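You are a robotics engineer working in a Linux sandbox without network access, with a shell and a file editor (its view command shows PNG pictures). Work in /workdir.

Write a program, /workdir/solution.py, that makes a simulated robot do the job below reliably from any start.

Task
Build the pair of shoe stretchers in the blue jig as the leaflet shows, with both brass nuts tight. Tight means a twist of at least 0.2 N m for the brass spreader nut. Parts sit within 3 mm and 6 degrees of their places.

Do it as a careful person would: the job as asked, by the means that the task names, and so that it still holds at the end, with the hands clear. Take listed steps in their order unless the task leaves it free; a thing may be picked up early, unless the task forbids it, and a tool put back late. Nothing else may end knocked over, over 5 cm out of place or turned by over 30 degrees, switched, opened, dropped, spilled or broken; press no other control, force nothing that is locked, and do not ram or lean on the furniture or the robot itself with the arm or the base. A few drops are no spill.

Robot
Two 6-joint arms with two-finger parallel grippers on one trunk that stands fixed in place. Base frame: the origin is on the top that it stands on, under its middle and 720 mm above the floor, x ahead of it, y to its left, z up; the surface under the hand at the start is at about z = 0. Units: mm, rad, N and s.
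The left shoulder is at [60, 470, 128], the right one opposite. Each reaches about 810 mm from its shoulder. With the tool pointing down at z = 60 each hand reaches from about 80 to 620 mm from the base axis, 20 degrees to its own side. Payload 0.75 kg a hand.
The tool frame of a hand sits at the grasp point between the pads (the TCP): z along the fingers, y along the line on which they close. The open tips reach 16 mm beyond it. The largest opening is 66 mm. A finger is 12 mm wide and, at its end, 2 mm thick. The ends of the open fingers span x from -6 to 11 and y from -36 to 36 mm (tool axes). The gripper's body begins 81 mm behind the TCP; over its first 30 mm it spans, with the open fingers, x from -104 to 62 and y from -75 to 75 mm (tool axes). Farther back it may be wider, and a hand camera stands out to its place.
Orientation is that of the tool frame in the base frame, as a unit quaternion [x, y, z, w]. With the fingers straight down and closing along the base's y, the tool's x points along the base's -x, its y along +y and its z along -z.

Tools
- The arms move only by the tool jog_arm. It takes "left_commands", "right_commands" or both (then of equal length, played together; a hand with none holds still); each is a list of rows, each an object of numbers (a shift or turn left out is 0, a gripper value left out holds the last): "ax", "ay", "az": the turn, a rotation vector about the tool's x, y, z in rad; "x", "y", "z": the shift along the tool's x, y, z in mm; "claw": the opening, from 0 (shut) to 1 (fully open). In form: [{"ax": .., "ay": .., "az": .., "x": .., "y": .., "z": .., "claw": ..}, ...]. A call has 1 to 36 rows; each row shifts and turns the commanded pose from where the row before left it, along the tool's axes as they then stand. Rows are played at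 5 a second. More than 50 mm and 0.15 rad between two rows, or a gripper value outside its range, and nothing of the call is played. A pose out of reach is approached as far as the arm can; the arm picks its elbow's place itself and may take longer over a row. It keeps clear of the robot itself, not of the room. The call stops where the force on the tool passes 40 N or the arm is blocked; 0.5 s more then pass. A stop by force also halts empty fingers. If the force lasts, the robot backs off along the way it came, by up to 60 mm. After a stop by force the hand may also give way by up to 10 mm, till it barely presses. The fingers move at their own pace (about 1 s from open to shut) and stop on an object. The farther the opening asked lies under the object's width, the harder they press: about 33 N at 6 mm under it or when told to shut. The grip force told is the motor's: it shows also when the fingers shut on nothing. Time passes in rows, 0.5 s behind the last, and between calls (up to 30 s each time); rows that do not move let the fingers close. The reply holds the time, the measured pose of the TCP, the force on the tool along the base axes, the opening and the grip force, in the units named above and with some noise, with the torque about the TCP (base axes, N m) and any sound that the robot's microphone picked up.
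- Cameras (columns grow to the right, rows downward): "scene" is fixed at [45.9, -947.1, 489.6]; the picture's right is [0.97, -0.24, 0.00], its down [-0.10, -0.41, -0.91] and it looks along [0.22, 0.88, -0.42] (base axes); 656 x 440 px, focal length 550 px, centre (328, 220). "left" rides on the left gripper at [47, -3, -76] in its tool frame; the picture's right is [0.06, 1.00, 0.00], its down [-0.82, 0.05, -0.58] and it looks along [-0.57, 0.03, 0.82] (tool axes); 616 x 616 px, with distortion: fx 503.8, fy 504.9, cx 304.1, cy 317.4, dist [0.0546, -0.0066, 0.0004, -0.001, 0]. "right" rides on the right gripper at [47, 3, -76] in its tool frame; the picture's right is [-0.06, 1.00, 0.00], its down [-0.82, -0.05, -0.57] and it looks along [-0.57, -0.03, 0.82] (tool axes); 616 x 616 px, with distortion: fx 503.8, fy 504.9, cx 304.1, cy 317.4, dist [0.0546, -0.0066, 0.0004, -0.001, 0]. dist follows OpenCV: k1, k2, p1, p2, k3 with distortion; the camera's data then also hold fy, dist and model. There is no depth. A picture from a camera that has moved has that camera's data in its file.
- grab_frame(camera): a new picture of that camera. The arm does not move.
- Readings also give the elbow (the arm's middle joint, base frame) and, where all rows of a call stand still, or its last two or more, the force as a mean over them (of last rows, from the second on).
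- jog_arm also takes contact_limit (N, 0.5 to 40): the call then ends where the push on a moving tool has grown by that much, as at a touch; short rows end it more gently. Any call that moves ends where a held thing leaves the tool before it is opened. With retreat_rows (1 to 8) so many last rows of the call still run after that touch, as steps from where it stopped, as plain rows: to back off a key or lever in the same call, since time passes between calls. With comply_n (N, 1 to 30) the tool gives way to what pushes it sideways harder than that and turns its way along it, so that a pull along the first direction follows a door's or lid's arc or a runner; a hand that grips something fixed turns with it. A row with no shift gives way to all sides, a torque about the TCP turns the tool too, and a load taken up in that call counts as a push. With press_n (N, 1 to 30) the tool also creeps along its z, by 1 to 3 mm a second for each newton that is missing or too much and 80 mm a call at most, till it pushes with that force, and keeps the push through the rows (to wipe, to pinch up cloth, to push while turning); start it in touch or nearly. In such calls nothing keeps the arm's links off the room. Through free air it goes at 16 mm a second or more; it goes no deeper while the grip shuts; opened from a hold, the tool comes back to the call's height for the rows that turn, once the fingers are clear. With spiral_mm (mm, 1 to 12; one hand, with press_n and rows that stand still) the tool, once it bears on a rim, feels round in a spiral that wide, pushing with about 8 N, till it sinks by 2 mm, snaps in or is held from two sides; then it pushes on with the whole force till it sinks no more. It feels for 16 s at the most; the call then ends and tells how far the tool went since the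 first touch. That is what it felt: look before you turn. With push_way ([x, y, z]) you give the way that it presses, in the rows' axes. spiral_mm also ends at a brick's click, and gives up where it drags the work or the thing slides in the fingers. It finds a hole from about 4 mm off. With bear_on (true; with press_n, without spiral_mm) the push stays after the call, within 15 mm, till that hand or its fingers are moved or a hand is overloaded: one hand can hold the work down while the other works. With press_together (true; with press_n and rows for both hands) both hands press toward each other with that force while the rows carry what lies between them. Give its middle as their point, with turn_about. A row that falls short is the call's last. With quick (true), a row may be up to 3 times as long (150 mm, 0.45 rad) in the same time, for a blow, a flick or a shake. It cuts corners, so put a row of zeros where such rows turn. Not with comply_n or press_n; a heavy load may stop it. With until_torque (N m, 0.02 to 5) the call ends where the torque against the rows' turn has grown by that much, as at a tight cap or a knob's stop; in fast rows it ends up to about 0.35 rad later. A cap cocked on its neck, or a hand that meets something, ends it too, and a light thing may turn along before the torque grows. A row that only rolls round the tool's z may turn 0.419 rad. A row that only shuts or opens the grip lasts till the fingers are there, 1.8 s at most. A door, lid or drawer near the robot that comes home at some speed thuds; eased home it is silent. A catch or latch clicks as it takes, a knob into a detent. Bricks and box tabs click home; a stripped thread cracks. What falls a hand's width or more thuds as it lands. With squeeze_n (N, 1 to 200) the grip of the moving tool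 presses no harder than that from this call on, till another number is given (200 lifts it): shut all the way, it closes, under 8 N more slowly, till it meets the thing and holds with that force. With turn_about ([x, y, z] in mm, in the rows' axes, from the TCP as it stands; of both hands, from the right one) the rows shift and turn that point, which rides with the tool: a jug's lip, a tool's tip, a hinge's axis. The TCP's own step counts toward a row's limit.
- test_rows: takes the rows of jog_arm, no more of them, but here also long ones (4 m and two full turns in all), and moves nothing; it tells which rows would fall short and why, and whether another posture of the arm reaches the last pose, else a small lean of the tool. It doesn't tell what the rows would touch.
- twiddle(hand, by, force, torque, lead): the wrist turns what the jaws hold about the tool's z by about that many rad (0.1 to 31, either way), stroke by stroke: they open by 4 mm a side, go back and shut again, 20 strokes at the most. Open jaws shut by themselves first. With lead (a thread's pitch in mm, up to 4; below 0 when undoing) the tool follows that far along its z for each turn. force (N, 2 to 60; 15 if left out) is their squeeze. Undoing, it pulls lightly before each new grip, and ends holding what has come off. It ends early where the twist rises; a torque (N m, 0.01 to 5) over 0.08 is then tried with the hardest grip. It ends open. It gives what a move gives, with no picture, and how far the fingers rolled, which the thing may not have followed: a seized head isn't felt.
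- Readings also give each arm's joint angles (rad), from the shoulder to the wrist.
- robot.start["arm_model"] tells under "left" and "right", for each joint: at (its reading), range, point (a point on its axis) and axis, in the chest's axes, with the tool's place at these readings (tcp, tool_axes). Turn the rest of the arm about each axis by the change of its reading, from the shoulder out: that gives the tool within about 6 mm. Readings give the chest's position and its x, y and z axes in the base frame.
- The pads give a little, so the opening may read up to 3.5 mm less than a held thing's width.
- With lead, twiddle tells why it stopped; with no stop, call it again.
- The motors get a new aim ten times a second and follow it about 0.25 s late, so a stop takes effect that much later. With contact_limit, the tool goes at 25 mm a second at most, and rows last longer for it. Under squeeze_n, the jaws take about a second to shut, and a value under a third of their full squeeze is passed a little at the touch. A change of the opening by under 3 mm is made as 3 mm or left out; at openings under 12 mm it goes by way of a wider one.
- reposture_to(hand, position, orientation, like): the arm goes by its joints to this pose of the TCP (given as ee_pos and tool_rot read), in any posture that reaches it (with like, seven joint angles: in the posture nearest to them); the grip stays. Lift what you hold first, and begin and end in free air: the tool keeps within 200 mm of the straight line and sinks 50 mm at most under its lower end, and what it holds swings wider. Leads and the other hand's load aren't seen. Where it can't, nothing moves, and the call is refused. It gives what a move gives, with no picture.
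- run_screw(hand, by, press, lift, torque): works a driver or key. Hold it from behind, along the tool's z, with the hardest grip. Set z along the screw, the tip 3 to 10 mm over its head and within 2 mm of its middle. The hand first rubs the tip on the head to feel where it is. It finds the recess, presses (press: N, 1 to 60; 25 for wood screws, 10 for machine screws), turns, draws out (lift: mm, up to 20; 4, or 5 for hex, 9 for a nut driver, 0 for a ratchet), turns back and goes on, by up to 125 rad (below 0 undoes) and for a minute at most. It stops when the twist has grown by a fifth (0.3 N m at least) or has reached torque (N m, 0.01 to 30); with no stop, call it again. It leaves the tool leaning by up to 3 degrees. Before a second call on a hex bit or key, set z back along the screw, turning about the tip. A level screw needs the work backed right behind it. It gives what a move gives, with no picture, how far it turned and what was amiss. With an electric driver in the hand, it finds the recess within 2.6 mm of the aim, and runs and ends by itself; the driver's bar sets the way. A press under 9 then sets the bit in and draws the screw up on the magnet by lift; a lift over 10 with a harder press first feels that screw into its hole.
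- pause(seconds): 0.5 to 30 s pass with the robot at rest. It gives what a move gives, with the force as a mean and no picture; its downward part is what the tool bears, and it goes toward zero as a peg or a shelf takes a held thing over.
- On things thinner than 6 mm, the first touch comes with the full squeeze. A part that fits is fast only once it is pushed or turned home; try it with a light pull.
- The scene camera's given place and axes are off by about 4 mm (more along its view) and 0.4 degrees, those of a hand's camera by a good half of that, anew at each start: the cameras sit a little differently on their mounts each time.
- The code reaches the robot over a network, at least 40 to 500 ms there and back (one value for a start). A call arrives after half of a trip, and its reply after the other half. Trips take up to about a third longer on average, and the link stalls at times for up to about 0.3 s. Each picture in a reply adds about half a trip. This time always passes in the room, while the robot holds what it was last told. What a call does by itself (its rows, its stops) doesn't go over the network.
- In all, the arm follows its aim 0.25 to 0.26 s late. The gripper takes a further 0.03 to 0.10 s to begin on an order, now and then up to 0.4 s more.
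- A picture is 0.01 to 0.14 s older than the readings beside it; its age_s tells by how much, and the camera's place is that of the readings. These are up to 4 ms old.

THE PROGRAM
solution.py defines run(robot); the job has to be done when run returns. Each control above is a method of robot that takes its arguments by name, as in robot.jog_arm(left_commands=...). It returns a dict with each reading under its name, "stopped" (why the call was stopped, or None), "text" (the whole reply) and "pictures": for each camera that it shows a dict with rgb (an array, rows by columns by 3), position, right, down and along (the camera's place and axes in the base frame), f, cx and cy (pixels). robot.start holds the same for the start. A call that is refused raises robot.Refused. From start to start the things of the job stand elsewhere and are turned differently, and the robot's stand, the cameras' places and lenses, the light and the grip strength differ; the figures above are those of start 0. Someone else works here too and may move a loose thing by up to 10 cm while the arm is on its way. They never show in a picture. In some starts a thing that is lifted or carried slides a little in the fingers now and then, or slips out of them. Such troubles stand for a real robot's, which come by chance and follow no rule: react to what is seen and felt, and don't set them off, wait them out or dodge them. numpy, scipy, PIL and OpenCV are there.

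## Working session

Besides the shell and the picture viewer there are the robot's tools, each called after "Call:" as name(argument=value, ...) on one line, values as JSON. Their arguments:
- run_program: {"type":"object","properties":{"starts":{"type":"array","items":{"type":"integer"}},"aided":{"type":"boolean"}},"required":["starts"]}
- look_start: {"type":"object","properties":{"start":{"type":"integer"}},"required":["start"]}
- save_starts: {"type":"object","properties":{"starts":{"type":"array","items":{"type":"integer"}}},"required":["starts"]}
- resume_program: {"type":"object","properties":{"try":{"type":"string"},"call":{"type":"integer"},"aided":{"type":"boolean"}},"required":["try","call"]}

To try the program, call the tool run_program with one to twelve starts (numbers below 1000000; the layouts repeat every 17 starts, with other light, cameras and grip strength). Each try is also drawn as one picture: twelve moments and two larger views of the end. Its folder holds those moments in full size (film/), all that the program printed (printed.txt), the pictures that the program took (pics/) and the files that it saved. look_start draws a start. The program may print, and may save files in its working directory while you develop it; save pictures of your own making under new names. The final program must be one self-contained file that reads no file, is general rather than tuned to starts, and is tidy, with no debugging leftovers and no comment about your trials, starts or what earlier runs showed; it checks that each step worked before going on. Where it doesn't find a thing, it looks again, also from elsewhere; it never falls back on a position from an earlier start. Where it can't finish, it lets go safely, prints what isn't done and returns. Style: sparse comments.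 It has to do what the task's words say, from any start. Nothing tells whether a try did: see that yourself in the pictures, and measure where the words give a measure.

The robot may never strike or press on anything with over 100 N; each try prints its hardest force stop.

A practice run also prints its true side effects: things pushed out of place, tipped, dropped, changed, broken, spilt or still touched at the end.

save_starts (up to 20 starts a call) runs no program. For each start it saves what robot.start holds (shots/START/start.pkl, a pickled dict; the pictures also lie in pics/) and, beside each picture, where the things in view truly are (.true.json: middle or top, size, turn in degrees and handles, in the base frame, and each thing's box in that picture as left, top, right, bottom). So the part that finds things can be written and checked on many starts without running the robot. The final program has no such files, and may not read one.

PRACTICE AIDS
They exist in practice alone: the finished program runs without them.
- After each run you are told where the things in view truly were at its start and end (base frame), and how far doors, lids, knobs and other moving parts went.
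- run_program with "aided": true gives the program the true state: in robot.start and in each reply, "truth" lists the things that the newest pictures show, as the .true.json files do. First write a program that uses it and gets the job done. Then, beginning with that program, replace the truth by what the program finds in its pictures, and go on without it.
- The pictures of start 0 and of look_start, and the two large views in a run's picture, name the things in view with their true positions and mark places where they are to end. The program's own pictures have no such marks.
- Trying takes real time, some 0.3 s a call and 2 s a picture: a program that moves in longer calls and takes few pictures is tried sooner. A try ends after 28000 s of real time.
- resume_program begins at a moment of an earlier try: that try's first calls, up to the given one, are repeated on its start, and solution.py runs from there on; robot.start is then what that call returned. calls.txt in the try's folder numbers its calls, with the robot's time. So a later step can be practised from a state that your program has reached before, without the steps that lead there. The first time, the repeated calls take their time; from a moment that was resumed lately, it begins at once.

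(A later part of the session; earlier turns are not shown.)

```bash
cd /workdir/my; cat src/e_parts.py
```

```text
# ---------------------------------------------------------------- finding the parts

class Kind:
    """A sort of part. Its holds are (closing axis, width, depths of the fingertips, {place: how little it is liked})."""

    def __init__(self, name, shape, tint, fair, weight_at, seat, entry, holds, twins=np.eye(4)[None]):
        self.name, self.shape, self.tint, self.fair, self.weight_at = name, shape, tint, fair, np.array(weight_at, float)
        self.seat, self.entry, self.holds, self.twins, shape.tint = seat, entry, holds, twins, tint
        self.base, self.riders = self, ()

    def grips(self):
        """Poses of the tool in the part's frame, with their widths and costs."""
        found = []
        for axis, width, depths, places in self.holds:
            along = X if axis[2] else -Z
            frame = make(rotation=np.column_stack([np.cross(axis, along), axis, along]))
            for (place, cost), depth, angle, flip in itertools.product(places.items(), depths, degrees(0, 345, 15), (0, np.pi)):
                grip = (make(place) @ frame @ turn(Y, angle) @ turn(Z, flip)
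                        @ shift(0 if self is NUT else -PAD_MIDDLE, 0, depth - FINGERTIP))
                if hand_distance(apply(inv(grip), self.shape.surface), width) > -0.7:
                    found.append((grip, width, cost + 0.15 * (max(depths) - depth)))
        return tuple(map(np.array, zip(*found)))

    def stances(self):
        """The part's poses at rest on a level top, under its centre of mass, with the angle that would tip each."""
        points = self.shape.hull - self.weight_at
        planes = planes_of(points)
        found = []
        for plane in planes[np.argsort(-planes[:, 3])]:
            down = plane[:3]
            if all(down @ pose[2, :3] > -0.9 for pose, _ in found):
                upright = make(rotation=Rotation.align_vectors([-Z], [down])[0].as_matrix())
                standing = apply(upright, points)
                foot = standing[standing[:, 2] < plane[3] + 0.2, :2]
                room = -ConvexHull(foot, qhull_options='QJ').equations[:, 2].max()
                if room > 0.5:
                    found.append((shift(z=-plane[3]) @ upright @ make(-self.weight_at), np.arctan2(room, -plane[3])))
        return found


class Part:
    def __init__(self, kind, pose):
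        self.kind, self.shape, self.pose = kind, kind.shape, pose
        self.station, self.looks, self.tight, self.misses = None, 0, False, 0
        self.taken, self.stud_offset = pose, np.zeros(3)

    @property
    def points(self):
        return apply(self.pose, self.shape.surface)

    @property
    def place(self):
        return apply(self.pose, self.shape.middle)


def toe_kind(name, hand):
    return Kind(name, toe_shape(hand), 'cedar', 0.77, (44, 14 * hand, 14), shift(140, 10 * hand, 4), 26.5, [
        (Y, 32.8, (0, 3, 6), {(x, 16.4 * hand, 12): abs(x - 32) / 25 for x in (14, 18, 22, 32, 42, 52)}),
        (Z, 33.4, (0, 4), {(x, 9 * hand, 16.7): 0.5 for x in (14, 28, 42)}),
        (unit(hand * Y - Z), 44.5, (4, 8), {(x, 15.4 * hand, 17.2): 2 for x in (20, 32, 44)}),
        (unit(hand * Y + Z), 37.7, (5, 9), {(x, 13.8 * hand, 13.2): 3 for x in (20, 32, 44)})])


SPINE = Kind('spine', spine_shape(), 'steel', 0.66, (121, 0, 9), shift(-118.3, 0, POCKET_FLOOR), JIG_TOP - POCKET_FLOOR, [
    (Y, 26.1, (5, 8), {(x, 0, 15): (120 - x) / 10 for x in (80, 92, 104, 108, 112, 116, 120)}),
    (Z, 9.1, (11, 15), {(x, 0, 14.9): 3 + (116 - x) / 10 for x in (96, 106, 116)})])
LEFT_TOE, RIGHT_TOE = toe_kind('left toe half', 1), toe_kind('right toe half', -1)
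HEEL = Kind('heel block', heel_shape(), 'cedar', 0.77, (-25, 0, 20), shift(49.9, 0, 4), 26.5, [
    (Y, 45.2, (2, 6), {(x, 0, z): abs(x + 22) / 20 + (z - 14) / 30 for x in (-12, -22, -30) for z in (14, 22)}),
    (X, 54.6, (2, 6), {(-27.3, 0, z): 1.5 for z in (14, 22)}),
    (Z, 42.3, (5,), {(x, y, 21.1): 0.5 for x in (-12, -24, -34) for y in (-8, 0, 8)})])
WEDGE = Kind('wedge', wedge_shape(), 'black', 0.7, (0, 0, 16.8), shift(170, 0, 18.6), 38.8, [
    (X, 30.0, (3, 7), {(0, 0, 10): 0.2, (0, 0, 16): 0, (0, 0, 22): 0.3}),
    (Y, 40.0, (0, 2, 5), {(x, 0, 22.5): 0.4 for x in (-5, 0, 5)}),
    (Z, 26.9, (3, 7), {(x, 0, 13.45): 1.5 for x in (-8, 0, 8)})], turn(Z, degrees(0, 180, 180)))
NUT = Kind('nut', nut_shape(), 'brass', 0.65, (0, 0, 6), shift(170, 0, 45.5), 11.9, [
    *((axis, 25.4, (1.5, 3), {(0, 0, 6): 0}) for axis in at(ring(0, 0, 1, 12)[:6], 0)),
    (Z, 12.0, (-3, 2), {(0, 0, 6): 2})],
    np.concatenate([turn(Z, degrees(0, 15, 15)) @ flip for flip in (np.eye(4), shift(z=12) @ turn(X, np.pi))]))
KINDS = (SPINE, LEFT_TOE, RIGHT_TOE, HEEL, WEDGE, NUT)


@functools.lru_cache
def laden_spine(riders):
    """A spine with parts of these kinds on it, as one sort of part."""
    shape = Shape()
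    shape.include(SPINE.shape, np.zeros(3))
    for rider in riders:
        shape.include(rider.shape, rider.seat[:3, 3])
    kind = Kind('stretcher', shape, 'cedar', 0.6, SPINE.weight_at, SPINE.seat, SPINE.entry, SPINE.holds[:1])
    kind.base, kind.riders, kind.stances = SPINE, riders, SPINE.stances[:1]
    return kind


def ground(points):
    x, y = np.abs(points[..., 0]), np.abs(points[..., 1])
    return np.where((x < 135) & (y < 105), JIG_TOP, np.where((x < 150) & (y < 420), MAT, TABLE))


def hover(shape, pose):
    points = apply(pose, shape.sparse)
    return (points[..., 2] - ground(points)).min(-1)


def silhouette(view, shape, pose, screen, cell, half):
    """What the shape hides of a square that lies in the xy plane of a screen's frame."""
    image, back = np.zeros((2 * half + 1,) * 2, np.float32), inv(screen)
    eye = apply(back, view.pose[:3, 3])
    for corners in shape.corners:
        rays = apply(back @ pose, corners) - eye
        flat = (eye[:2] - rays[:, :2] * eye[2] / np.minimum(rays[:, 2:], -1)) / cell + half
        cv2.fillConvexPoly(image, cv2.convexHull((flat[:, ::-1] * 16).astype(np.int32)), 1, shift=4)
    return image


def square(screen, cell, half):
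    return apply(screen, np.dstack([*np.mgrid[-half:half + 1, -half:half + 1] * cell, np.zeros((2 * half + 1,) * 2)]))


def best_views(views, points, count):
    """The pictures that show these points best, from different sides, and the share that the second best shows."""
    ways = np.array([view.pose[:3, 3] - points.mean(0) for view in views]).reshape(-1, 3)
    shown = np.array([view.shows(points[None]).mean() for view in views]) * (unit(ways)[:, 2] > 0.5)
    worth, chosen = shown ** 2 * (shown > 0.2) / np.sqrt(norm(ways) + 100), []
    while len(chosen) < count and worth.any():
        i = worth.argmax()
        chosen.append(views[i])
        worth = worth * np.minimum(1, 0.3 + 2 * norm(unit(ways) - unit(ways[i])))
        worth[i] = 0
    return chosen, np.sort(np.r_[0, 0, shown])[-2]


def likeness(view, points, kind):
    return np.max([view.evidence(points, tint) for tint in {piece.tint for piece in (kind.base, *kind.riders)}], 0)


def overlap(kind, pose, views):
    """How well the shape's silhouette agrees with the area of its colour."""
    cell, inside, whole = kind.shape.radius / 45, 0.0, 1.0
    for view in views:
        screen = make(apply(pose, kind.shape.middle), view.pose[:3, :3]) @ DOWN
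        evidence = likeness(view, square(screen, cell, 62), kind)
        shade = silhouette(view, kind.shape, pose, screen, cell, 62)
        rim = cv2.dilate(shade, np.ones((int(10 / cell),) * 2)) - shade
        inside += (shade * np.maximum(evidence, 0)).sum()
        whole += (shade * np.abs(evidence) + rim * np.maximum(evidence, 0)).sum()
    return inside / whole


LOOSE, LEVEL = stiffness(8, 8, 5, 0.2, 0.2, 0.3), stiffness(8, 8, 0.1, 0.003, 0.003, 0.3)


def refine(kind, pose, views, blockers, prior=LOOSE, spans=(8, 8, 5, 5, 3, 2.5), pivot=None):
    """The pose that fits the pictures, near a given one, and a score of up to 1 for it."""
    if kind is SPINE and prior is LOOSE:
        pose, spans = align(kind.shape, pose, views, spans[:-2], LEVEL, blockers=blockers)[0], spans[-3:]
    pose, share, _ = align(kind.shape, pose, views, spans, prior, pivot, blockers)
    return pose, (share + overlap(kind, pose, views)) / 2


def guesses(kind, place, views, attitudes, lifts, count):
    """The poses near a place whose silhouettes cover the part's colour best."""
    shape = kind.shape
    cell, half, reach = (shape.radius / 36, 46, 26) if kind.base is SPINE else (shape.radius / 18, 24, 12)
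    maps = [likeness(view, square(make(place), cell, half + reach), kind) for view in views]
    poses = make(place) @ attitudes @ make(-shape.middle)
    poses[:, 2, 3] -= hover(shape, poses)
    poses = np.concatenate([shift(z=lift) @ poses for lift in lifts])
    below = place[2] - apply(poses, shape.middle[None])[:, 0, 2]
    if len(lifts) > 1:
        poses = poses[np.argsort(np.abs(below - 3))[:3 * len(attitudes)]]
    else:
        poses[:, 2, 3] += np.maximum(below - 15, 0)
    scores = []
    for pose in poses:
        match = sum(cv2.matchTemplate(evidence, silhouette(view, shape, pose, make(place), cell, half), cv2.TM_CCORR)
                    for view, evidence in zip(views, maps))
        pose[:2, 3] += (np.array(np.unravel_index(match.argmax(), match.shape)) - reach) * cell
        scores.append(match.max() * cell ** 2)
    chosen = []
    for i in np.argsort(scores)[::-1]:
        if all(apart(kind, poses[i], other)[1] > 8 / shape.radius + 0.1 for _, other in chosen):
            chosen.append((scores[i], poses[i]))
            if len(chosen) == count:
                break
    return chosen


class Coverage:
    """Rates many poses at once by how much of a part's colour their silhouettes cover."""

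    def __init__(self, kind, views, place):
        self.shape, self.views, self.maps = kind.shape, views, []
        for view in views:
            pixels = np.stack(np.meshgrid(*[np.arange(0, n, 2.0) for n in view.size]), -1)
            distance = norm(place - view.pose[:3, 3])
            evidence = likeness(view, view.pose[:3, 3] + view.rays(pixels) * distance, kind)
            self.maps.append(cv2.GaussianBlur(evidence, (0, 0), 0.6 * view.focal / distance) * distance ** 2)

    def __call__(self, poses):
        total = 0
        for view, evidence in zip(self.views, self.maps):
            seen = np.float32(inv(view.pose) @ poses)
            points, normals = apply(seen, self.shape.patches[0]), self.shape.patches[1] @ np.swapaxes(seen[:, :3, :3], 1, 2)
            depth = np.maximum(points[..., 2], 5)
            area = np.maximum(-np.einsum('npk,npk->np', points, normals), 0) / (depth * depth * depth)
            total += (area * sample(evidence, (points[..., :2] * (view.focal / depth)[..., None] + view.centre) / 2)).sum(1)
        return total


def distinct(kind, scores, poses, count, gap):
    """The best poses that differ by more than a gap at the part's ends, with their scores."""
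    chosen, ends = [], apply(poses, kind.shape.middle + kind.shape.radius * (np.eye(3)[2:] * 0 if kind is NUT else np.eye(3)))
    scores = np.array(scores, float)
    while len(chosen) < count and np.isfinite(scores).any():
        i = scores.argmax()
        chosen.append((scores[i], poses[i]))
        scores[norm(ends - ends[i]).max(1) < gap] = -np.inf
    return chosen


def climb(kind, rate, poses, random):
    """Improve poses by ever smaller random steps, dropping the worse ones on the way."""
    middle, scores = make(kind.shape.middle), rate(poses)
    reach = np.sort([np.ptp(kind.shape.hull, axis=0) / 2] * 3 * (1 - np.eye(3)), axis=1)[:, -1]
    for size in np.geomspace(6, 0.8, 24):
        best = np.argsort(-scores)[:max(int(0.87 * len(scores)), 8)]
        poses, scores = poses[best], scores[best]
        steps = random.normal(0, size, (12, len(poses), 6)) * (random.random((12, len(poses), 6)) < 0.5) / np.r_[1, 1, 1, reach]
        tries = poses @ middle @ exp6(steps.reshape(-1, 6)).reshape(12, -1, 4, 4) @ inv(middle)
        rated = rate(tries.reshape(-1, 4, 4)).reshape(12, -1)
        i = rated.argmax(0), np.arange(len(poses))
        poses, scores = np.where((rated[i] > scores)[:, None, None], tries[i], poses), np.maximum(rated[i], scores)
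    return scores, poses


def apart(kind, a, b):
    """The distance and the angle between two poses of a part, up to its symmetry."""
    distance = norm(apply(a, kind.shape.middle) - apply(b, kind.shape.middle))
    if kind is NUT:
        return distance, np.arccos(min(abs(a[:3, 2] @ b[:3, 2]), 1))
    cosine = (np.einsum('ij,nij->n', b[:3, :3], (a @ kind.twins)[:, :3, :3]).max() - 1) / 2
    return distance, np.arccos(np.clip(cosine, -1, 1))


def sunk(kind, pose, blockers):
    """How far a part in this pose would reach into the ground or into other things, beyond what its holes allow."""
    points, depths = apply(pose, kind.shape.surface[::3]), [0, -hover(kind.shape, pose) - 1 - 3 * (kind is SPINE)]
    for shape, place in blockers:
        local = apply(inv(place), points)
        if norm(local - shape.middle).min() < shape.radius:
            depths += [-outside(planes, local).min() - 3 for planes in shape.solids]
    return max(depths)


def identify(tint, place, views, blockers):
    """The part that best explains a patch of colour, with its score."""
    kinds = [kind for kind in KINDS if kind.tint == tint]
    around = at(ring(0, 0, kinds[0].shape.radius, 12), 0)
    views = best_views(views, place + np.vstack([around * 0.8, around * 0.3]), 4)[0]
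    piled = tint != 'steel' and (np.abs(place[:2]) < (140, 125)).all()
    random, best, found = np.random.default_rng(len(blockers)), (0.0, None), []
    for stage in range(3 if views else 0):
        earlier, found = found, []
        for kind in kinds:
            if stage == 1:
                near = [pose for _, pose, other in earlier[:4] if other is kind]
                attitudes = [exp6(np.c_[np.zeros((100, 3)), random.normal(0, 0.05 if kind is SPINE else 0.22, (100, 3))])
                             @ pose for pose in near]
            elif stage == 2 and kind is not SPINE:
                attitudes = [make(rotation=Rotation.random(200 if kind is NUT else 1000, random).as_matrix())]
            else:
                attitudes = [turn(Z, degrees(0, 355, 5 if kind is SPINE else 10)) @ pose
                             for pose, _ in (kind.stances[:1] if kind is SPINE and stage == 0 else kind.stances[:6])]
            if attitudes:
                attitudes = make(rotation=np.concatenate(attitudes)[:, :3, :3])
                lifts = np.arange(0, 57, 7.0) if piled else [0.0]
                found += [(*guess, kind) for guess in guesses(kind, place, views[:3], attitudes, lifts, 4)]
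        found.sort(key=lambda guess: -guess[0])
        for cover, pose, kind in found:
            if cover > max(0.8 * found[0][0], 100):
                pose, score = refine(kind, pose, views, blockers)
                best = max(best, (score - 0.02 * sunk(kind, pose, blockers), Part(kind, pose)), key=lambda pair: pair[0])
        if best[0] > GOOD[tint] or best[0] < POOR - 0.1 * piled:
            break
    return best


GOOD, POOR, FAIR = {'cedar': 0.87, 'steel': 0.78, 'black': 0.8, 'brass': 0.83}, 0.5, 0.68


def discover(views, parts, furniture, places):
    """Add to the parts whatever else the pictures show over these places, given as a grid."""
    for tint in ('cedar', 'steel', 'black', 'brass'):
        tried, misses, changed = np.zeros(places.shape[:2], bool), 0, True
        while misses < 3:
            blockers = [(part.shape, part.pose) for part in parts]
            if changed:
                for view in views:
                    view.cover(blockers, furniture)
                maps = np.array([agreement(views, places + Z * height, tint) - height / 500 for height in HEIGHTS])
            level, *cell = np.unravel_index((maps * ~tried).argmax(), maps.shape)
            complete = all(sum(part.kind is kind for part in parts) >= 2 for kind in KINDS if kind.tint == tint)
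            if (maps * ~tried).max() < (0.55 if complete else 0.3):
                break
            place = places[tuple(cell)] + Z * HEIGHTS[level]
            score, part = identify(tint, place, views, blockers)
            changed = score > FAIR and (score > GOOD[tint] or sum(other.kind is part.kind for other in parts) < 2)
            tried |= norm((places - place)[..., :2]) < (12 if changed else 30)
            LOG(tint, place, round(maps[level, cell[0], cell[1]], 2), round(score, 2), part and part.kind.name)
            if changed:
                parts.append(part)
            else:
                misses += 1


def agreement(views, points, tint):
    """How far all pictures agree that there is something of this tint at each point."""
    votes = np.array([view.evidence(points, tint) for view in views])
    agreed = np.where(votes > 0, votes, 2 * votes).sum(0) / (np.abs(votes).sum(0) + 0.4)
    return cv2.GaussianBlur(np.maximum(agreed, 0), (0, 0), {'brass': 1.3, 'black': 1.7}.get(tint, 2.5))


HEIGHTS = (7, 17, 28, 39, 50)
```

```bash
cd /workdir/my; cat src/f_cell.py src/g_plan.py
```

```text
# ---------------------------------------------------------------- moving among things

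HAND_PLANES = [planes_of(points) for points in HAND_BODY]
FINGER_PLANES = planes_of(FINGER)
HAND_POINTS = np.vstack([skin(points, 16.0) for points in HAND_BODY])
FINGER_POINTS = skin(FINGER, 7.0)


def hand_distance(points, opening):
    """How far points, given in the tool's frame, keep from the hand."""
    points = points[(np.abs(points - [-23, 0, -107]) < [115, 106, 153]).all(1)]
    if not len(points):
        return 30.0
    folded = np.c_[points[:, 0], np.abs(points[:, 1]) - opening / 2, points[:, 2]]
    upper = points[points[:, 2] < -33]
    return min([30.0, outside(FINGER_PLANES, folded).min()]
               + [outside(planes, upper).min() for planes in HAND_PLANES if len(upper)])


class Cell:
    """The two arms and what is known of the things around them."""

    def __init__(self, robot):
        self.arms = [Arm(robot, 'left'), Arm(robot, 'right')]
        self.parts, self.fixtures, self.ceiling, self.failures = [], [], 110.0, []
        self.random = np.random.default_rng(0)

    @staticmethod
    def rest(arm):
        return inverse(shift(230, -arm.side * 150, 90) @ DOWN, arm.side)

    def furnish(self, low=-280, high=280):
        """Set up the things that stand fast, with the leaflet between these y."""
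        base, margins = self.arms[0].root @ make(-self.arms[0].shoulder), []
        solids = [apply(base, at(ring(0, 0, 55), -10, 70)), apply(base, at(ring(0, 0, 35), 0, 500)),
                  np.vstack([at(box(166, 420, low, high), 0), at(box(350, 420, low, high), 280)])]
        for arm in self.arms:
            solids += [apply(arm.root, at(ring(0, 0, 90), -128, 60)), apply(arm.root, at(ring(0, 0, 116), -138, -106))]
            margins.append(planes_of(apply(arm.root, at(ring(0, 0, 110, 24), -50, 60))))
        self.furniture = Shape()
        for points in solids:
            self.furniture.solid(points, drawn=False)
        self.fixtures = [planes_of(BOARD), planes_of(JIG.hull), *self.furniture.solids, *margins]

    def find_leaflet(self, views):
        """Narrow the leaflet's place down to where no bare table shows."""
        y = np.arange(-300, 301, 5.0)
        points = np.stack(np.meshgrid((200, 210, 220, 230), y, 0.0), -1)[:, :, 0]
        for view in views:
            view.cover((), Shape())
        bare = (np.array([view.evidence(points, 'table') for view in views]) > 0).all(2).any(0)
        middles = y[np.abs(y) <= 75]
        clash = (np.abs(y - middles[:, None]) < 205) @ bare.astype(int)
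        middles = middles[clash <= clash.min() + 1]
        self.furnish(middles.min() - 215, middles.max() + 215)

    def others(self, *but):
        return [part for part in self.parts if part not in but]

    def blockers(self, *but, view=None):
        """Shapes and poses of the parts, with the one that the hand holds in a picture."""
        held = [(view.arm.load.shape, view.tool @ view.arm.load.pose)] if view and view.arm.load else []
        return [(part.shape, part.pose) for part in self.others(*but)] + held

    def clearance(self, tool, opening, load=None, ignore=None):
        """The least gap between the hand, with a load whose pose is given in the tool's frame, and its surroundings."""
        mine = [FINGER_POINTS + Y * opening / 2, (FINGER_POINTS + Y * opening / 2) * [1, -1, 1], HAND_POINTS]
        if load:
            mine.append(apply(load.pose, load.shape.sparse))
        mine = apply(tool, np.vstack(mine))
        gap = mine[:, 2].min() - self.ceiling
        low, high = mine.min(0), mine.max(0)
        for planes in self.fixtures:
            if ((np.where(planes[:, :3] > 0, low, high) * planes[:, :3]).sum(1) + planes[:, 3]).max() < 30:
                gap = min(gap, outside(planes, mine).min())
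        near = np.vstack([PEGS.surface] + [part.points for part in self.others(ignore)
                                           if (np.abs(part.place - (low + high) / 2) < (high - low) / 2 + part.shape.radius + 30).all()])
        near = apply(inv(tool), near[((near > low - 30) & (near < high + 30)).all(1)])
        gap = min(gap, hand_distance(near, opening))
        if load and len(near):
            near = apply(inv(load.pose), near)
            near = near[norm(near - load.shape.middle) < load.shape.radius + 30]
            if len(near):
                gap = min(gap, outside(load.shape.envelope, near).min())
        return gap

    def travel(self, arm, goal, opening=None):
        """Go to joint readings by the lowest arch that keeps clear of everything."""
        span, width, ends = goal - arm.aim, max(arm.opening, opening or 0), arm.tool(np.array([arm.q, goal]))
        count = int(max(norm((ends[1] - ends[0])[:3, 3]) / (25 if arm.load else 40), np.abs(span).max() / 0.13)) + 2
        at_ends = np.array([self.clearance(tool, width, arm.load) - 2 for tool in ends])
        best = (-np.inf, None, None)
        for lift, steep in ((0, 0), (.07, 0), (.07, 1), (.15, 0), (.15, 1), (.28, 0), (.28, 1), (.45, 1)):
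            t = np.linspace(0, 1, count + 1)
            arch = np.minimum(1, 4 * np.minimum(t, 1 - t))
            if steep:
                t, arch = np.r_[0, 0, t, 1, 1], np.r_[0, .5, np.ones(count + 1), .5, 0]
            path = arm.aim + np.outer(t, span) + np.outer(arch * lift, ARCH)
            path[1:-1] = np.clip(path[1:-1], LOWEST, HIGHEST)
            spare = least = np.inf
            for tool in arm.tool(np.vstack([path[1:-1], (path[1:] + path[:-1]) / 2])):
                gap = self.clearance(tool, width, arm.load)
                wanted = min(26, *(at_ends + 0.35 * norm((tool - ends)[:, :3, 3])))
                spare, least = min(spare, gap - wanted, 4 * (gap - min(*at_ends, 12))), min(least, gap)
                if spare <= best[0]:
                    break
            best = max(best, (spare, least, path), key=lambda option: option[0])
            if spare >= 0:
                break
        if best[1] < min(*at_ends, 3) - 3:
            raise Trouble(f'the {arm.name} arm finds no free way')
        LOG('way', lift, steep, round(best[0], 1), round(best[1], 1), at_ends)
        arm.follow([*best[2][1:], goal], opening)

    def park(self, arm):
        if np.abs(arm.q - self.rest(arm)).max() > 0.1:
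            self.travel(arm, self.rest(arm))

    def use(self, arm):
        self.park(self.arms[arm is self.arms[0]])

    def snap(self, arm):
        view = View(arm, arm.picture())
        calibrate(view, self.blockers(view=view))
        return view

    def viewpoints(self, arm, targets, distances, pitches=degrees(-10, 35, 15)):
        """Joint readings and camera poses from which the arm can look straight at the targets."""
        facing = (turn(Z, degrees(0, 340, 20))[:, None] @ turn(Y, pitches) @ DOWN).reshape(-1, 4, 4)
        facing = facing @ make(rotation=arm.eye[:3, :3])
        cameras = np.concatenate([make(target) @ facing @ shift(z=-d) for target in targets for d in distances])
        q, margin = arm.solve(cameras @ inv(arm.eye))
        fine = (margin > 0) & (q[:, 2] > 0.58)
        return q[fine], cameras[fine]

    def visit(self, arm, q, cost, gap=20):
        """Take a picture from the cheapest free one of these joint readings. Gives it with its index."""
        self.use(arm)
        for i in np.argsort(cost)[:150]:
            if np.isfinite(cost[i]) and self.clearance(arm.tool(q[i]), MAX_OPENING) > gap:
                self.travel(arm, q[i], MAX_OPENING)
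                return self.snap(arm), i
        raise Trouble(f'the {arm.name} arm finds no place to look from')

    def find_bench(self, arm):
        """Look for the jig, and take it as the arm's frame."""
        probe = View(arm, arm.first)
        for distance, x in itertools.product((390, 430), (330, 260, 400)):
            q, cameras = self.viewpoints(arm, [(x, 0, JIG_TOP)], [distance], degrees(-10, 30, 5))
            rim = at(skin(at(JIG_RIM, 0, 1), 20)[:, :2] * 1.15, JIG_TOP) + X * x
            shown = np.array([probe.sees(rim).mean() for probe.pose in cameras])
            self.use(arm)
            self.travel(arm, q[np.argmax(shown - cameras[:, 2, 2] - 0.03 * norm(q - arm.q))], MAX_OPENING)
            view = View(arm, arm.picture())
            jig = find_jig(view)
            if jig is not None:
                arm.base = inv(jig) @ arm.base
                view.update()
                if calibrate(view, ()):
                    return
                arm.base = make(arm.shoulder)
        raise Trouble('the jig is not to be seen')

    def learn_arm(self, arm):
        """Look at the jig from the places that tell most about the arm."""
        if not arm.sightings:
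            self.find_bench(arm)
        probe = View(arm, arm.first)
        q, cameras = self.viewpoints(arm, [(x, arm.side * 25, JIG_TOP) for x in (-50, 40)], (230, 280, 340))
        jacobians, rim = arm.camera_model(q)[1], skin(at(JIG_RIM, JIG_TOP - 1, JIG_TOP), 20)
        rim = rim[(np.abs(rim[:, :2]) > JIG_RIM.max(0) - 10).any(1)]
        shown = np.array([probe.sees(rim).mean() for probe.pose in cameras])
        fixed = 20 * np.maximum(0.4 - shown, 0) + 0.3 * np.maximum(-arm.side * cameras[:, 1, 3] - 50, 0)
        for _ in range(16):
            spread, span = arm.doubt(cameras, jacobians)
            news = np.linalg.slogdet(np.linalg.inv(VIEW_NOISE) @ spread)[1]
            risk = np.maximum(span - 45 * shown, 0) * (span > 10)
            fixed[self.visit(arm, q, fixed + 0.5 * risk + 0.5 * norm((q - arm.q) * TRAVEL) - news)[1]] = np.inf
            if arm.calibrated:
                return
        raise Trouble(f'the {arm.name} camera does not make out the jig')

    def survey(self, arm):
        """Pictures that show every place on the arm's side of the table twice."""
        grid = np.mgrid[-290:231:40, -20:521:40].reshape(2, -1).T * [1, arm.side] + self.random.uniform(-15, 15, 2)
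        places = at(grid, 20)
        blocked = np.array([outside(planes, places) < 10 for planes in self.furniture.solids])
        places = places[~blocked.any(0) | (places[:, 0] > 150) & (np.abs(places[:, 1]) > 170)]
        q, cameras = self.viewpoints(arm, places[self.random.permutation(len(places))[:70]], (310,), degrees(10, 35, 12))
        probe, shown = View(arm, arm.first), []
        around = places[:, None] + at(ring(0, 0, 45, 6), 0)
        for probe.pose in cameras:
            shown.append(probe.sees(around).all(1) & (unit(probe.pose[:3, 3] - places)[:, 2] > 0.75))
        shown, views = np.array(shown), []
        need = 2.0 * shown.any(0)
        while len(views) < 14 and (shown @ need).max() > 5:
            view, i = self.visit(arm, q, -(shown @ need) / (4 + norm((q - arm.q) * TRAVEL)))
            views.append(view)
            need = np.where(shown[i], (need > 1) * 0.5, need)
            shown[norm(cameras[:, :3, 3] - cameras[i, :3, 3]) < 50] = False
        return views


# ---------------------------------------------------------------- choosing grips

REGRIP = 6.0


def grip_room(cell, part, pose, grip, width):
    """The gap that the fingers have on their way to a grip, and the opening that gives it."""
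    tool, options = pose @ grip, []
    tools = make(np.outer((0, 8, 20, 45), way_in(tool))) @ tool
    own = apply(inv(tools) @ pose, part.shape.surface).reshape(-1, 3)
    for opening in np.minimum(width + np.array([6, 10, 18]), MAX_OPENING):
        inner = hand_distance(own, opening)
        gap = min(inner, *(cell.clearance(t, opening, ignore=part) for t in tools))
        options.append((gap + 0.1 * inner, gap, opening))
        if gap < inner - 0.5 and gap < options[0][1] - 0.3 or gap < 0 < inner:
            break
    return max(options)[1:]


def strain(cell, poses, grips):
    """For each pose of a part, arm and grip, how awkward the arm's posture is."""
    cost = np.full((len(poses), 2, len(grips)), np.inf, np.float32)
    upward = np.einsum('nj,gjk->ngk', poses[:, 2, :3], grips[:, :3, :3])
    n, g = np.nonzero((upward[..., 2] < -0.55) & (np.abs(upward[..., 1]) < 0.62))
    tools = poses[n] @ grips[g]
    lowest = (tools[:, 2, :3] @ np.vstack([FINGER, FINGER * [1, -1, 1], *HAND_BODY]).T).min(1) + tools[:, 2, 3]
    fine = lowest > ground(poses[n, :3, 3]).clip(max=MAT) - 11
    n, g, tools = n[fine], g[fine], tools[fine]
    awkward = 2 * np.arccos(-tools[:, 2, 2].clip(-1, 1)) ** 2
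    for failed in cell.failures:
        near = np.exp(-(norm(tools[:, :3, 3] - failed[:3, 3]) / 20) ** 2)
        awkward += near * (0.5 + 3 * np.exp(-2 * ((tools - failed)[:, :3, :3] ** 2).sum((1, 2))))
    for a, arm in enumerate(cell.arms):
        q, margin = arm.solve(tools)
        margin = np.minimum(margin, arm.solve(shift(z=60) @ tools)[1] + 0.05)
        stretched = 40 * np.maximum(0.3 - margin, 0) ** 2 + 12 * np.maximum(1 - q[:, 2], 0) ** 2
        cost[n, a, g] = np.where(margin > 0.05, awkward + stretched, np.inf)
    return cost


def rests(cell, part):
    """Poses in which the part could be put down on level, free ground, with a cost for each."""
    origin, cell_size = np.array([-320, -500]), 4
    places = np.moveaxis(np.mgrid[-320:165:cell_size, -500:501:cell_size], 0, -1).astype(float)
    level = ground(places)
    points = np.dstack([places, level + 5])
    free = (cv2.morphologyEx(level, cv2.MORPH_GRADIENT, np.ones((3, 3))) == 0) & (level < JIG_TOP)
    for planes in cell.furniture.solids:
        free &= outside(planes, points) > 0
    cells = ((np.vstack([PEGS.surface] + [other.points for other in cell.others(part)])[:, :2] - origin) / cell_size).round()
    free[tuple(np.clip(cells, 0, np.array(free.shape) - 1).astype(int).T)] = False
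    space = cv2.distanceTransform(np.pad(free[1:-1, 1:-1], 1).astype(np.uint8), cv2.DIST_L2, 5) * cell_size
    worth, spots = np.minimum(space, 80), []
    for y in (0, 0, 0, 220, 220, -220, -220):
        best = np.unravel_index((worth - 0.25 * np.abs(places[..., 1] - y)).argmax(), space.shape)
        spots.append([*places[best], level[best]])
        worth = np.where(norm(places - places[best]) < 60, -100, worth)
    stances = np.array([pose for pose, tipping in part.kind.stances if tipping > 0.3])
    yaws = turn(Z, degrees(0, 15, 15) if part.kind is NUT else degrees(0, 330, 30))
    poses = (make(spots)[:, None, None] @ yaws[:, None] @ stances).reshape(-1, 4, 4)
    cells = ((apply(poses, part.shape.sparse)[..., :2] - origin) / cell_size).round()
    cells = np.clip(cells, 0, np.array(free.shape) - 1).astype(int)
    room = space[cells[..., 0], cells[..., 1]].min(1)
    cost = np.maximum(35 - room, 0) / 15 + norm(poses[:, :2, 3] - part.place[:2]) / 1000
    return poses[room > 8], cost[room > 8]


def plan(cell, part, goals, holder=None, least_gap=1.2):
    """The first move of the cheapest chain of picks and put-downs that takes a part to a goal, or with none, aside."""
    grips, widths, dislike = part.kind.grips
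    if holder:
        grips, widths, dislike = np.r_[inv(holder.load.pose)[None], grips], np.r_[holder.width, widths], np.r_[0, dislike]
    spare, spare_cost = rests(cell, part)
    aside = goals is None
    goals = spare[np.argsort(spare_cost)[:80]] if aside else goals
    poses, first = np.concatenate([part.pose[None], goals, spare]), 1 + len(goals)
    cost = strain(cell, poses, grips) + dislike.astype(np.float32)
    if holder:
        cost[0] = np.inf
        cost[0, cell.arms.index(holder), 0] = 0
        if part.misses >= 5 and not aside:
            cost[1:first, :, 0] = np.inf
    if part.kind is NUT and not aside:
        cost[1:first, :, norm(grips[:, :2, 2]) > 0.3] = np.inf
    cost[1:first] += 4 * np.maximum(np.arccos(-(goals[:, None] @ grips)[..., 2, 2].clip(-1, 1)) - 0.3, 0)[:, None]
    openings = {(0, 0): None} if holder else {}
    while True:
        best, onward = cost[1:first].min(0), np.zeros(cost.shape[1:], int) - 1
        layers = []
        for _ in range(4):
            layers.append((best, onward))
            via = (cost[first:] + best).reshape(len(spare), -1)
            through = cost[first:] + (via.min(1, initial=np.inf) + spare_cost + REGRIP).astype(np.float32)[:, None, None]
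            if (cost[0] + best).min() < through.min(initial=np.inf) + cost[0].min():
                break
            better = through.min(0, initial=np.inf) < best
            best, onward = np.where(better, through.min(0), best), np.where(better, through.argmin(0), -1)
        total, chain, node = (cost[0] + layers[-1][0]).min(), [], 0
        if not np.isfinite(total):
            raise Trouble(f'no grip takes the {part.kind.name} to its place')
        while node == 0 or node >= first:
            best, onward = layers.pop()
            a, g = np.unravel_index((cost[node] + best).argmin(), best.shape)
            while onward[a, g] < 0 and layers:
                onward = layers.pop()[1]
            chain.append((node, a, g))
            node = first + onward[a, g] if onward[a, g] >= 0 else 1 + cost[1:first, a, g].argmin()
            chain.append((node, a, g))
        unchecked = {(node, g) for node, _, g in chain} - set(openings)
        if not unchecked:
            (_, a, g), (node, _, _) = chain[:2]
            LOG('plan', part.kind.name, round(float(total), 1), len(openings), [(int(n), int(a), int(g)) for n, a, g in chain])
            return Move(total, cell.arms[a], grips[g], widths[g], openings[0, g], poses[node],
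                        node < first and not aside, openings[node, g])
        for node, g in unchecked:
            gap, openings[node, g] = grip_room(cell, part, poses[node], grips[g], widths[g])
            needed = least_gap if node == 0 or holder and g == 0 and node >= first else 0 if holder and g == 0 else 1.2
            cost[node, :, g] += 0.25 * max(5 - gap, 0) ** 2 if gap > needed else np.inf


Move = collections.namedtuple('Move', 'cost arm grip width before pose final after')
```

```bash
cd /workdir/my; sed -n 1,330p src/h_job.py
```

```text
# ---------------------------------------------------------------- the job

STEPS = [(kind, station) for kind in KINDS for station in (1, -1)]
IN_HAND, ON_PINS = stiffness(3, 0.7, 3, 0.04, 0.15, 0.04), stiffness(1.5, 1.5, 6, 0.04, 0.04, 0.04)
SEATED, ON_STUD = stiffness(0.7, 0.7, 0.05, 0.001, 0.001, 0.008), stiffness(1.5, 1.5, 0.01, 0.005, 0.005, 0.001)
LEAD_IN, PITCH, ROUND_NUT = 5.6, 1.0, 40.0
SNUG, TIGHT = 0.24, 0.31
TIPS = np.array([[PAD_MIDDLE, 0, FINGERTIP]])


def grid_around(place, half_x, half_y):
    cells = np.moveaxis(np.mgrid[-half_x:half_x + 1:4.0, -half_y:half_y + 1:4.0], 0, -1) + place[:2]
    return np.dstack([cells, ground(cells)])


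def heading(pose):
    return np.arctan2(pose[1, 0], pose[0, 0])


def in_pocket(pose, station):
    """The pose nearest to this one that a spine can have in its pocket."""
    middle, home = SPINE.shape.middle, shift(y=station * STATION) @ SPINE.seat
    off = np.clip(apply(inv(home) @ pose, middle) - middle, -1.6, 1.6)
    return home @ shift(*(middle + off)[:2]) @ turn(Z, np.clip(heading(pose), -0.018, 0.018)) @ shift(*-middle[:2])


def sits(part, base):
    """Whether a part is in its seat on a spine with this pose, or a spine in the pocket with it."""
    kind, pose = part.kind, inv(base @ part.kind.seat) @ part.pose
    off, angle = apply(pose, kind.shape.middle) - kind.shape.middle, apart(kind, pose, np.eye(4))[1]
    if kind is NUT:
        return norm(off[:2]) < 4.5 and -2.5 < off[2] < LEAD_IN + 3 and angle < 0.2
    rise = off[2] + norm(pose[2, :2] * np.ptp(kind.shape.hull, axis=0)[:2]) / 2
    aside, above = {SPINE: (2.7, 2.1), WEDGE: (5, 3.2)}.get(kind, (5, 2.7))
    return norm(off[:2]) < aside and off[2] > -2.7 and rise < above and angle < 0.1


class Job(Cell):
    def __init__(self, robot):
        super().__init__(robot)
        self.unsure, self.counted, self.searches, self.inspected = [], 0, 0, False

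    # what is done

    def seated(self, kind, station):
        return next((part for part in self.parts if part.kind is kind and part.station == station), None)

    def support(self, kind, station):
        return shift(y=station * STATION) if kind.base is SPINE else self.seated(SPINE, station).pose

    def goal(self, kind, station):
        return self.support(kind, station) @ kind.seat

    def undone(self):
        return [(kind, station) for kind, station in STEPS
                if not self.seated(kind, station) or kind is NUT and not self.seated(kind, station).tight]

    def rise(self, part, station):
        return part.place[2] - apply(self.goal(part.kind, station), part.shape.middle)[2]

    def riders(self, spine):
        return [part for kind in KINDS[1:] for part in self.parts if part.kind is kind and sits(part, spine.pose)]

    def accept(self, part, station):
        """Count a part as seated if it is. Tells whether it is."""
        if not sits(part, self.support(part.kind, station)):
            return False
        lift = np.clip(self.rise(part, station), 0, LEAD_IN * (part.kind is NUT))
        part.pose = in_pocket(part.pose, station) if part.kind is SPINE else shift(z=lift) @ self.goal(part.kind, station)
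        part.station = station
        return True

    def take_stock(self):
        for part in self.parts:
            part.station = None
        for (kind, station), part in itertools.product(STEPS, self.parts):
            if part.kind is kind and not self.seated(kind, station) and (kind is SPINE or self.seated(SPINE, station)):
                self.accept(part, station)
        for part in self.parts:
            part.tight = part.tight and bool(part.station) and self.rise(part, part.station) < 2.2

    def lump(self):
        """Count a spine that has left its pocket and the parts on it as one thing."""
        for spine in [part for part in self.parts if part.kind is SPINE and not part.station]:
            riders = self.riders(spine)
            if riders:
                self.parts = self.others(spine, *riders)
                self.parts.append(Part(laden_spine(tuple(rider.kind for rider in riders)), spine.pose))
                self.parts[-1].looks = spine.looks
                LOG('lumped', len(riders), spine.place)

    def split(self):
        for whole in [part for part in self.parts if part.kind.riders]:
            self.parts = self.others(whole) + [Part(kind, whole.pose @ kind.seat) for kind in whole.kind.riders]
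            self.parts.append(Part(SPINE, whole.pose))
            self.parts[-1].looks = whole.looks + 1

    def obstacles(self, kind, station):
        """The loose parts that lie on a seat or close by it."""
        found = []
        for part in self.parts:
            points = part.points[(part.points[:, 2] > JIG_TOP) & (ground(part.points) == JIG_TOP)]
            flat = apply(inv(self.goal(kind, station)), points) * [1, 1, 0] + 4 * Z
            if not part.station and (outside(kind.shape.envelope, flat) < 14).any():
                found.append(part)
        return found

    # looking

    def refit(self, part, views, prior, spans=(8, 5, 3, 2.5)):
        blockers = self.blockers(part, view=views[0])
        for view in views:
            view.cover(blockers, self.furniture)
        return refine(part.kind, part.pose, views, blockers, prior, spans)

    def recheck(self, part, views):
        """Measure a known part anew, and forget it if it is plainly gone."""
        views = [view for view in views if view.sees(part.points[::20]).any()]
        for view in views:
            view.cover(self.blockers(part), self.furniture)
        chosen, shown = best_views(views, part.points[::5], 4)
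        if len(chosen) < 2 or part.kind is SPINE and self.riders(part):
            return
        pose, score = self.refit(part, chosen, ON_PINS if part.station else LOOSE)
        LOG('review', part.kind.name, part.station, part.place, round(score, 2), round(shown, 2), log6(inv(part.pose) @ pose) * [1, 1, 1, 57, 57, 57])
        if score > (FAIR if part.station else GOOD[part.kind.tint]):
            part.pose = pose
        elif shown > 0.45:
            better, other = identify(part.kind.tint, part.place, views, self.blockers(part))
            LOG('instead', round(better, 2), other and (other.kind.name, other.place))
            if better > max(score + 0.03, FAIR - 0.05):
                other.looks = part.looks
                self.parts[self.parts.index(part)] = other
            elif score > (POOR if part.station else FAIR - 0.08):
                part.pose = pose
            else:
                self.parts.remove(part)

    def trace(self, spine, views):
        """Little shows of a laden spine, so see with the parts on it whether it has moved."""
        riders = [part for part in self.riders(spine) if part.station == spine.station]
        if not riders:
            return
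        whole = Part(laden_spine(tuple(part.kind for part in riders)), spine.pose)
        blockers = self.blockers(spine, *riders)
        views = [view for view in views if view.sees(whole.points[::20]).any()]
        for view in views:
            view.cover(blockers, self.furniture)
        views, shown = best_views(views, whole.points[::20], 4)
        if shown < 0.35:
            return
        pose, score = refine(whole.kind, whole.pose, views, blockers, ON_PINS, (8, 5, 3, 2.5))
        LOG('trace', spine.station, len(riders), round(score, 2), round(shown, 2), log6(inv(whole.pose @ shift(103, 0, 29)) @ pose @ shift(103, 0, 29)) * [1, 1, 1, 57, 57, 57])
        if score < FAIR:
            for _, guess in guesses(whole.kind, whole.place, views[:3], turn(Z, degrees(0, 356, 4)), [0.0], 4):
                other, better = refine(whole.kind, guess, views, blockers)
                LOG('traced', round(better, 2), other[:3, 3], heading(other))
                if better > score + 0.05:
                    pose, score = other, better
        if score > whole.kind.fair:
            station = spine.station and sits(Part(SPINE, pose), self.support(SPINE, spine.station)) and spine.station
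            pose = in_pocket(pose, station) if station else pose
            for part in (spine, *riders):
                part.pose, part.station = pose @ inv(whole.pose) @ part.pose, station or None

    def review(self, views, places):
        """Bring the list of parts up to date with new pictures."""
        for view in views:
            view.update()
        self.split()
        for spine in [part for part in self.parts if part.kind is SPINE]:
            self.trace(spine, views)
        for part in sorted(self.parts, key=lambda part: (not part.station, KINDS.index(part.kind))):
            self.recheck(part, views)
        discover(views, self.parts, self.furniture, places)
        self.take_stock()

    def look_round(self, place, distance, count=3):
        """Pictures of a place from several sides."""
        arm = self.arms[int(place[1] < 0)]
        q, cameras = self.viewpoints(arm, [place], (distance, distance + 40), degrees(-10, 40, 10))
        ways, views = unit(cameras[:, :3, 3] - place), []
        cost = 0.02 * norm(cameras[:, :3, 3] - place) + 15 * np.maximum(0.85 - ways[:, 2], 0) + self.random.random(len(q))
        for _ in range(count):
            view, i = self.visit(arm, q, cost + 0.7 * norm((q - arm.q) * TRAVEL))
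            cost = cost + 12 * np.maximum(0.65 - norm(ways - ways[i]), 0)
            views.append(view)
        return views

    def examine(self, place):
        """Find out what lies at a place, and look wider if a part is missing."""
        for distance, reach in ((220, 100), (330, 180)):
            self.review(self.look_round(place, distance), grid_around(place, reach, reach))
            if len(self.parts) >= self.counted:
                break
        else:
            self.search()
        for part in self.parts:
            part.looks += norm(part.place - place) < 30

    def search(self):
        views = [view for arm in self.arms[::-1] for view in self.survey(arm)]
        if self.searches:
            views += [view for y in (STATION, -STATION) for x in (50, -60)
                      for view in self.look_round(np.array([x, y, JIG_TOP]), 220)]
        self.find_leaflet(views)
        self.review(views, grid_around(np.array([-20, 0]), 280, 520))
        self.ceiling, self.counted, self.searches = TABLE, min(len(self.parts), len(STEPS)), self.searches + 1
        LOG('found', len(self.parts), [(p.kind.name, p.place.round().tolist()) for p in self.parts if not p.station])

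    def track_spine(self, station, view, weight):
        """Follow a spine within the play of its pocket, by all that is on it and, where it shows, by its stud."""
        spine, *riders = filter(None, (self.seated(kind, station) for kind in KINDS[:-1]))
        blockers = self.blockers(spine, *riders, view=view)
        view.cover(blockers, self.furniture)
        pose, score = refine(laden_spine(tuple(part.kind for part in riders)), spine.pose, [view], blockers, SEATED, (6, 4, 3))
        if score < 0.45:
            return LOG('spine lost', round(score, 2))
        if len(riders) > 2 and not self.seated(NUT, station):
            top, blockers = apply(pose, STUD.hull.max(0) - (3, 3, 0)), blockers + [(part.shape, pose @ part.kind.seat) for part in riders]
            stud, share, information = align(STUD, pose, [view], (5, 3, 2.5), ON_STUD, make(top), blockers)
            if share > 0.6 and np.linalg.eigvalsh(information[:2, :2])[0] > 15:
                spine.stud_offset = (apply(stud @ inv(pose), top) - top).clip(-0.7, 0.7)
        pose = make(spine.stud_offset) @ pose
        LOG('spine', round(score, 2), log6(inv(spine.pose @ shift(170)) @ pose @ shift(170)) * [1, 1, 1, 57, 57, 57], spine.stud_offset)
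        motion = in_pocket(spine.pose @ exp6(log6(inv(spine.pose) @ pose) * weight), station) @ inv(spine.pose)
        for part in self.parts:
            if part.station == station:
                part.pose = motion @ part.pose

    def cluttered(self, view, place, reach):
        """Whether the picture shows something unknown near a place."""
        view.cover(self.blockers(), self.furniture)
        places = grid_around(place, reach, reach) + 8 * Z
        return max(agreement([view], places, tint).max() for tint in TINTS) > 0.55

    def look_at_load(self, arm, fresh=False):
        """Measure the pose of the part in the hand. Gives the picture, and whether the part is where it was.

        One picture says little about the distance from the camera, so that is taken to stay, unless the part has slid.
        """
        part, view = arm.load, self.snap(arm)
        view.cover((), Shape())
        pivot, known = view.tool @ shift(PAD_MIDDLE, 0, 10), view.tool @ part.taken

        def fit(motion, fixed, sigma):
            prior = IN_HAND + np.pad(np.outer(fixed, fixed), (0, 3)) / sigma ** 2
            return refine(part.kind, pivot @ motion @ inv(pivot) @ known, [view], (), prior, (14, 9, 6, 4, 3), pivot)

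        def change(a, b):
            moved = log6(inv(pivot) @ b @ inv(a) @ pivot)
            return norm(moved[[0, 2]]) / 1.5, abs(moved[4]) / 0.06

        pose, score = fit(np.eye(4), unit(apply(inv(pivot), view.pose[:3, 3])), 0.4 if fresh else 0.05)
        if score < part.kind.fair or max(change(known, pose)) > 1:
            down, score = unit(-view.tool[2, :3] * [1, 0, 1]), score - 0.04 * (change(known, pose)[0] > 1)
            for angle, slide in itertools.product((0, -0.25, 0.25, -0.55, 0.55, -0.9, 0.9), (0, 5, -5, 10)):
                other, better = fit(make(slide * down) @ turn(Y, angle), np.cross(Y, down), 0.6)
                if better > score + 0.02:
                    pose, score = other, better
                    LOG('slid', angle, slide, round(score, 2))
                if score > part.kind.fair:
                    break
        LOG('load', round(score, 2), log6(inv(pivot) @ pose @ inv(known) @ pivot) * [1, 1, 1, 57, 57, 57], arm.opening)
        if score < POOR:
            part.misses = 5
            return view, False
        steady, part.pose = max(change(view.tool @ part.pose, pose)) < 1.3, inv(view.tool) @ pose
        if fresh or max(change(known, pose)) > 1:
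            part.taken = part.pose
        return view, steady

    # handling

    def pick(self, part, move):
        arm, up = move.arm, way_in(part.pose @ move.grip)
        self.failures.append(part.pose @ move.grip)
        self.use(arm)
        self.travel(arm, arm.solve(make(65 * up) @ part.pose @ move.grip)[0], MAX_OPENING)
        view = self.snap(arm)
        pose, score = self.refit(part, [view], LEVEL)
        distance, angle = apart(part.kind, pose, part.pose)
        LOG('confirm', part.kind.name, round(score, 2), round(distance, 1), round(angle * 57, 1), part.looks)
        self.unsure.append(part.place)
        if score > (0.55 if part.looks else FAIR) and distance < 5 and angle < 0.12:
            part.pose = pose
        elif part.looks < 3:
            return self.failures.pop()
        if not part.looks and self.cluttered(view, apply(pose, move.grip[:3, 3]), 48):
            LOG('cluttered')
            return self.failures.pop()
        slack = arm.tool(view.q) @ inv(view.tool)
        target = slack @ part.pose @ move.grip
        height = np.clip(part.points[:, 2].max() - apply(target, TIPS)[0, 2] + 4, 10, 30)
        arm.glide(make((height + 18) * up) @ target, opening=move.before)
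        arm.settle(make(height * up) @ target, up, TIPS, 1.2)
        if arm.lower(target, up) > 5.5:
            raise Trouble(f'the fingers do not get round the {part.kind.name}')
        LOG('at grip', apply(arm.tool(), TIPS) - apply(target, TIPS))
        arm.grip(0)
        LOG('gripped', arm.opening, move.width)
        if not -5 < arm.opening - move.width < 2.5:
            raise Trouble(f'the grip on the {part.kind.name} has failed')
        self.parts.remove(part)
        self.failures.pop()
        place, part.pose = self.unsure.pop(), inv(arm.tool()) @ slack @ part.pose
        part.pose[1, 3] -= (part.pose @ move.grip)[1, 3]
        arm.load, arm.width, part.taken, part.looks, part.misses = part, move.width, part.pose, 0, 0
        on_jig = ground(place) == JIG_TOP
        arm.glide(shift(z=max(part.kind.entry + 8, 26) if on_jig else 26) @ arm.tool(arm.aim), 5)
        if on_jig:
            self.unsure.append(place)
        self.look_at_load(arm, fresh=True)

    def release(self, arm, move, pose):
        """Let go, draw back and take a picture of the part."""
        part = arm.load
        arm.relax()
        part.pose, arm.load = pose, None
        self.parts.append(part)
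        self.unsure.append(part.place)
        arm.grip(move.after)
        arm.withdraw()
        arm.grip(MAX_OPENING)
        return self.snap(arm)

    def put_down(self, arm, move):
        part = arm.load
        self.failures.append(move.pose @ inv(part.pose))
        self.travel(arm, arm.solve(shift(z=30) @ move.pose @ inv(part.pose))[0])
```

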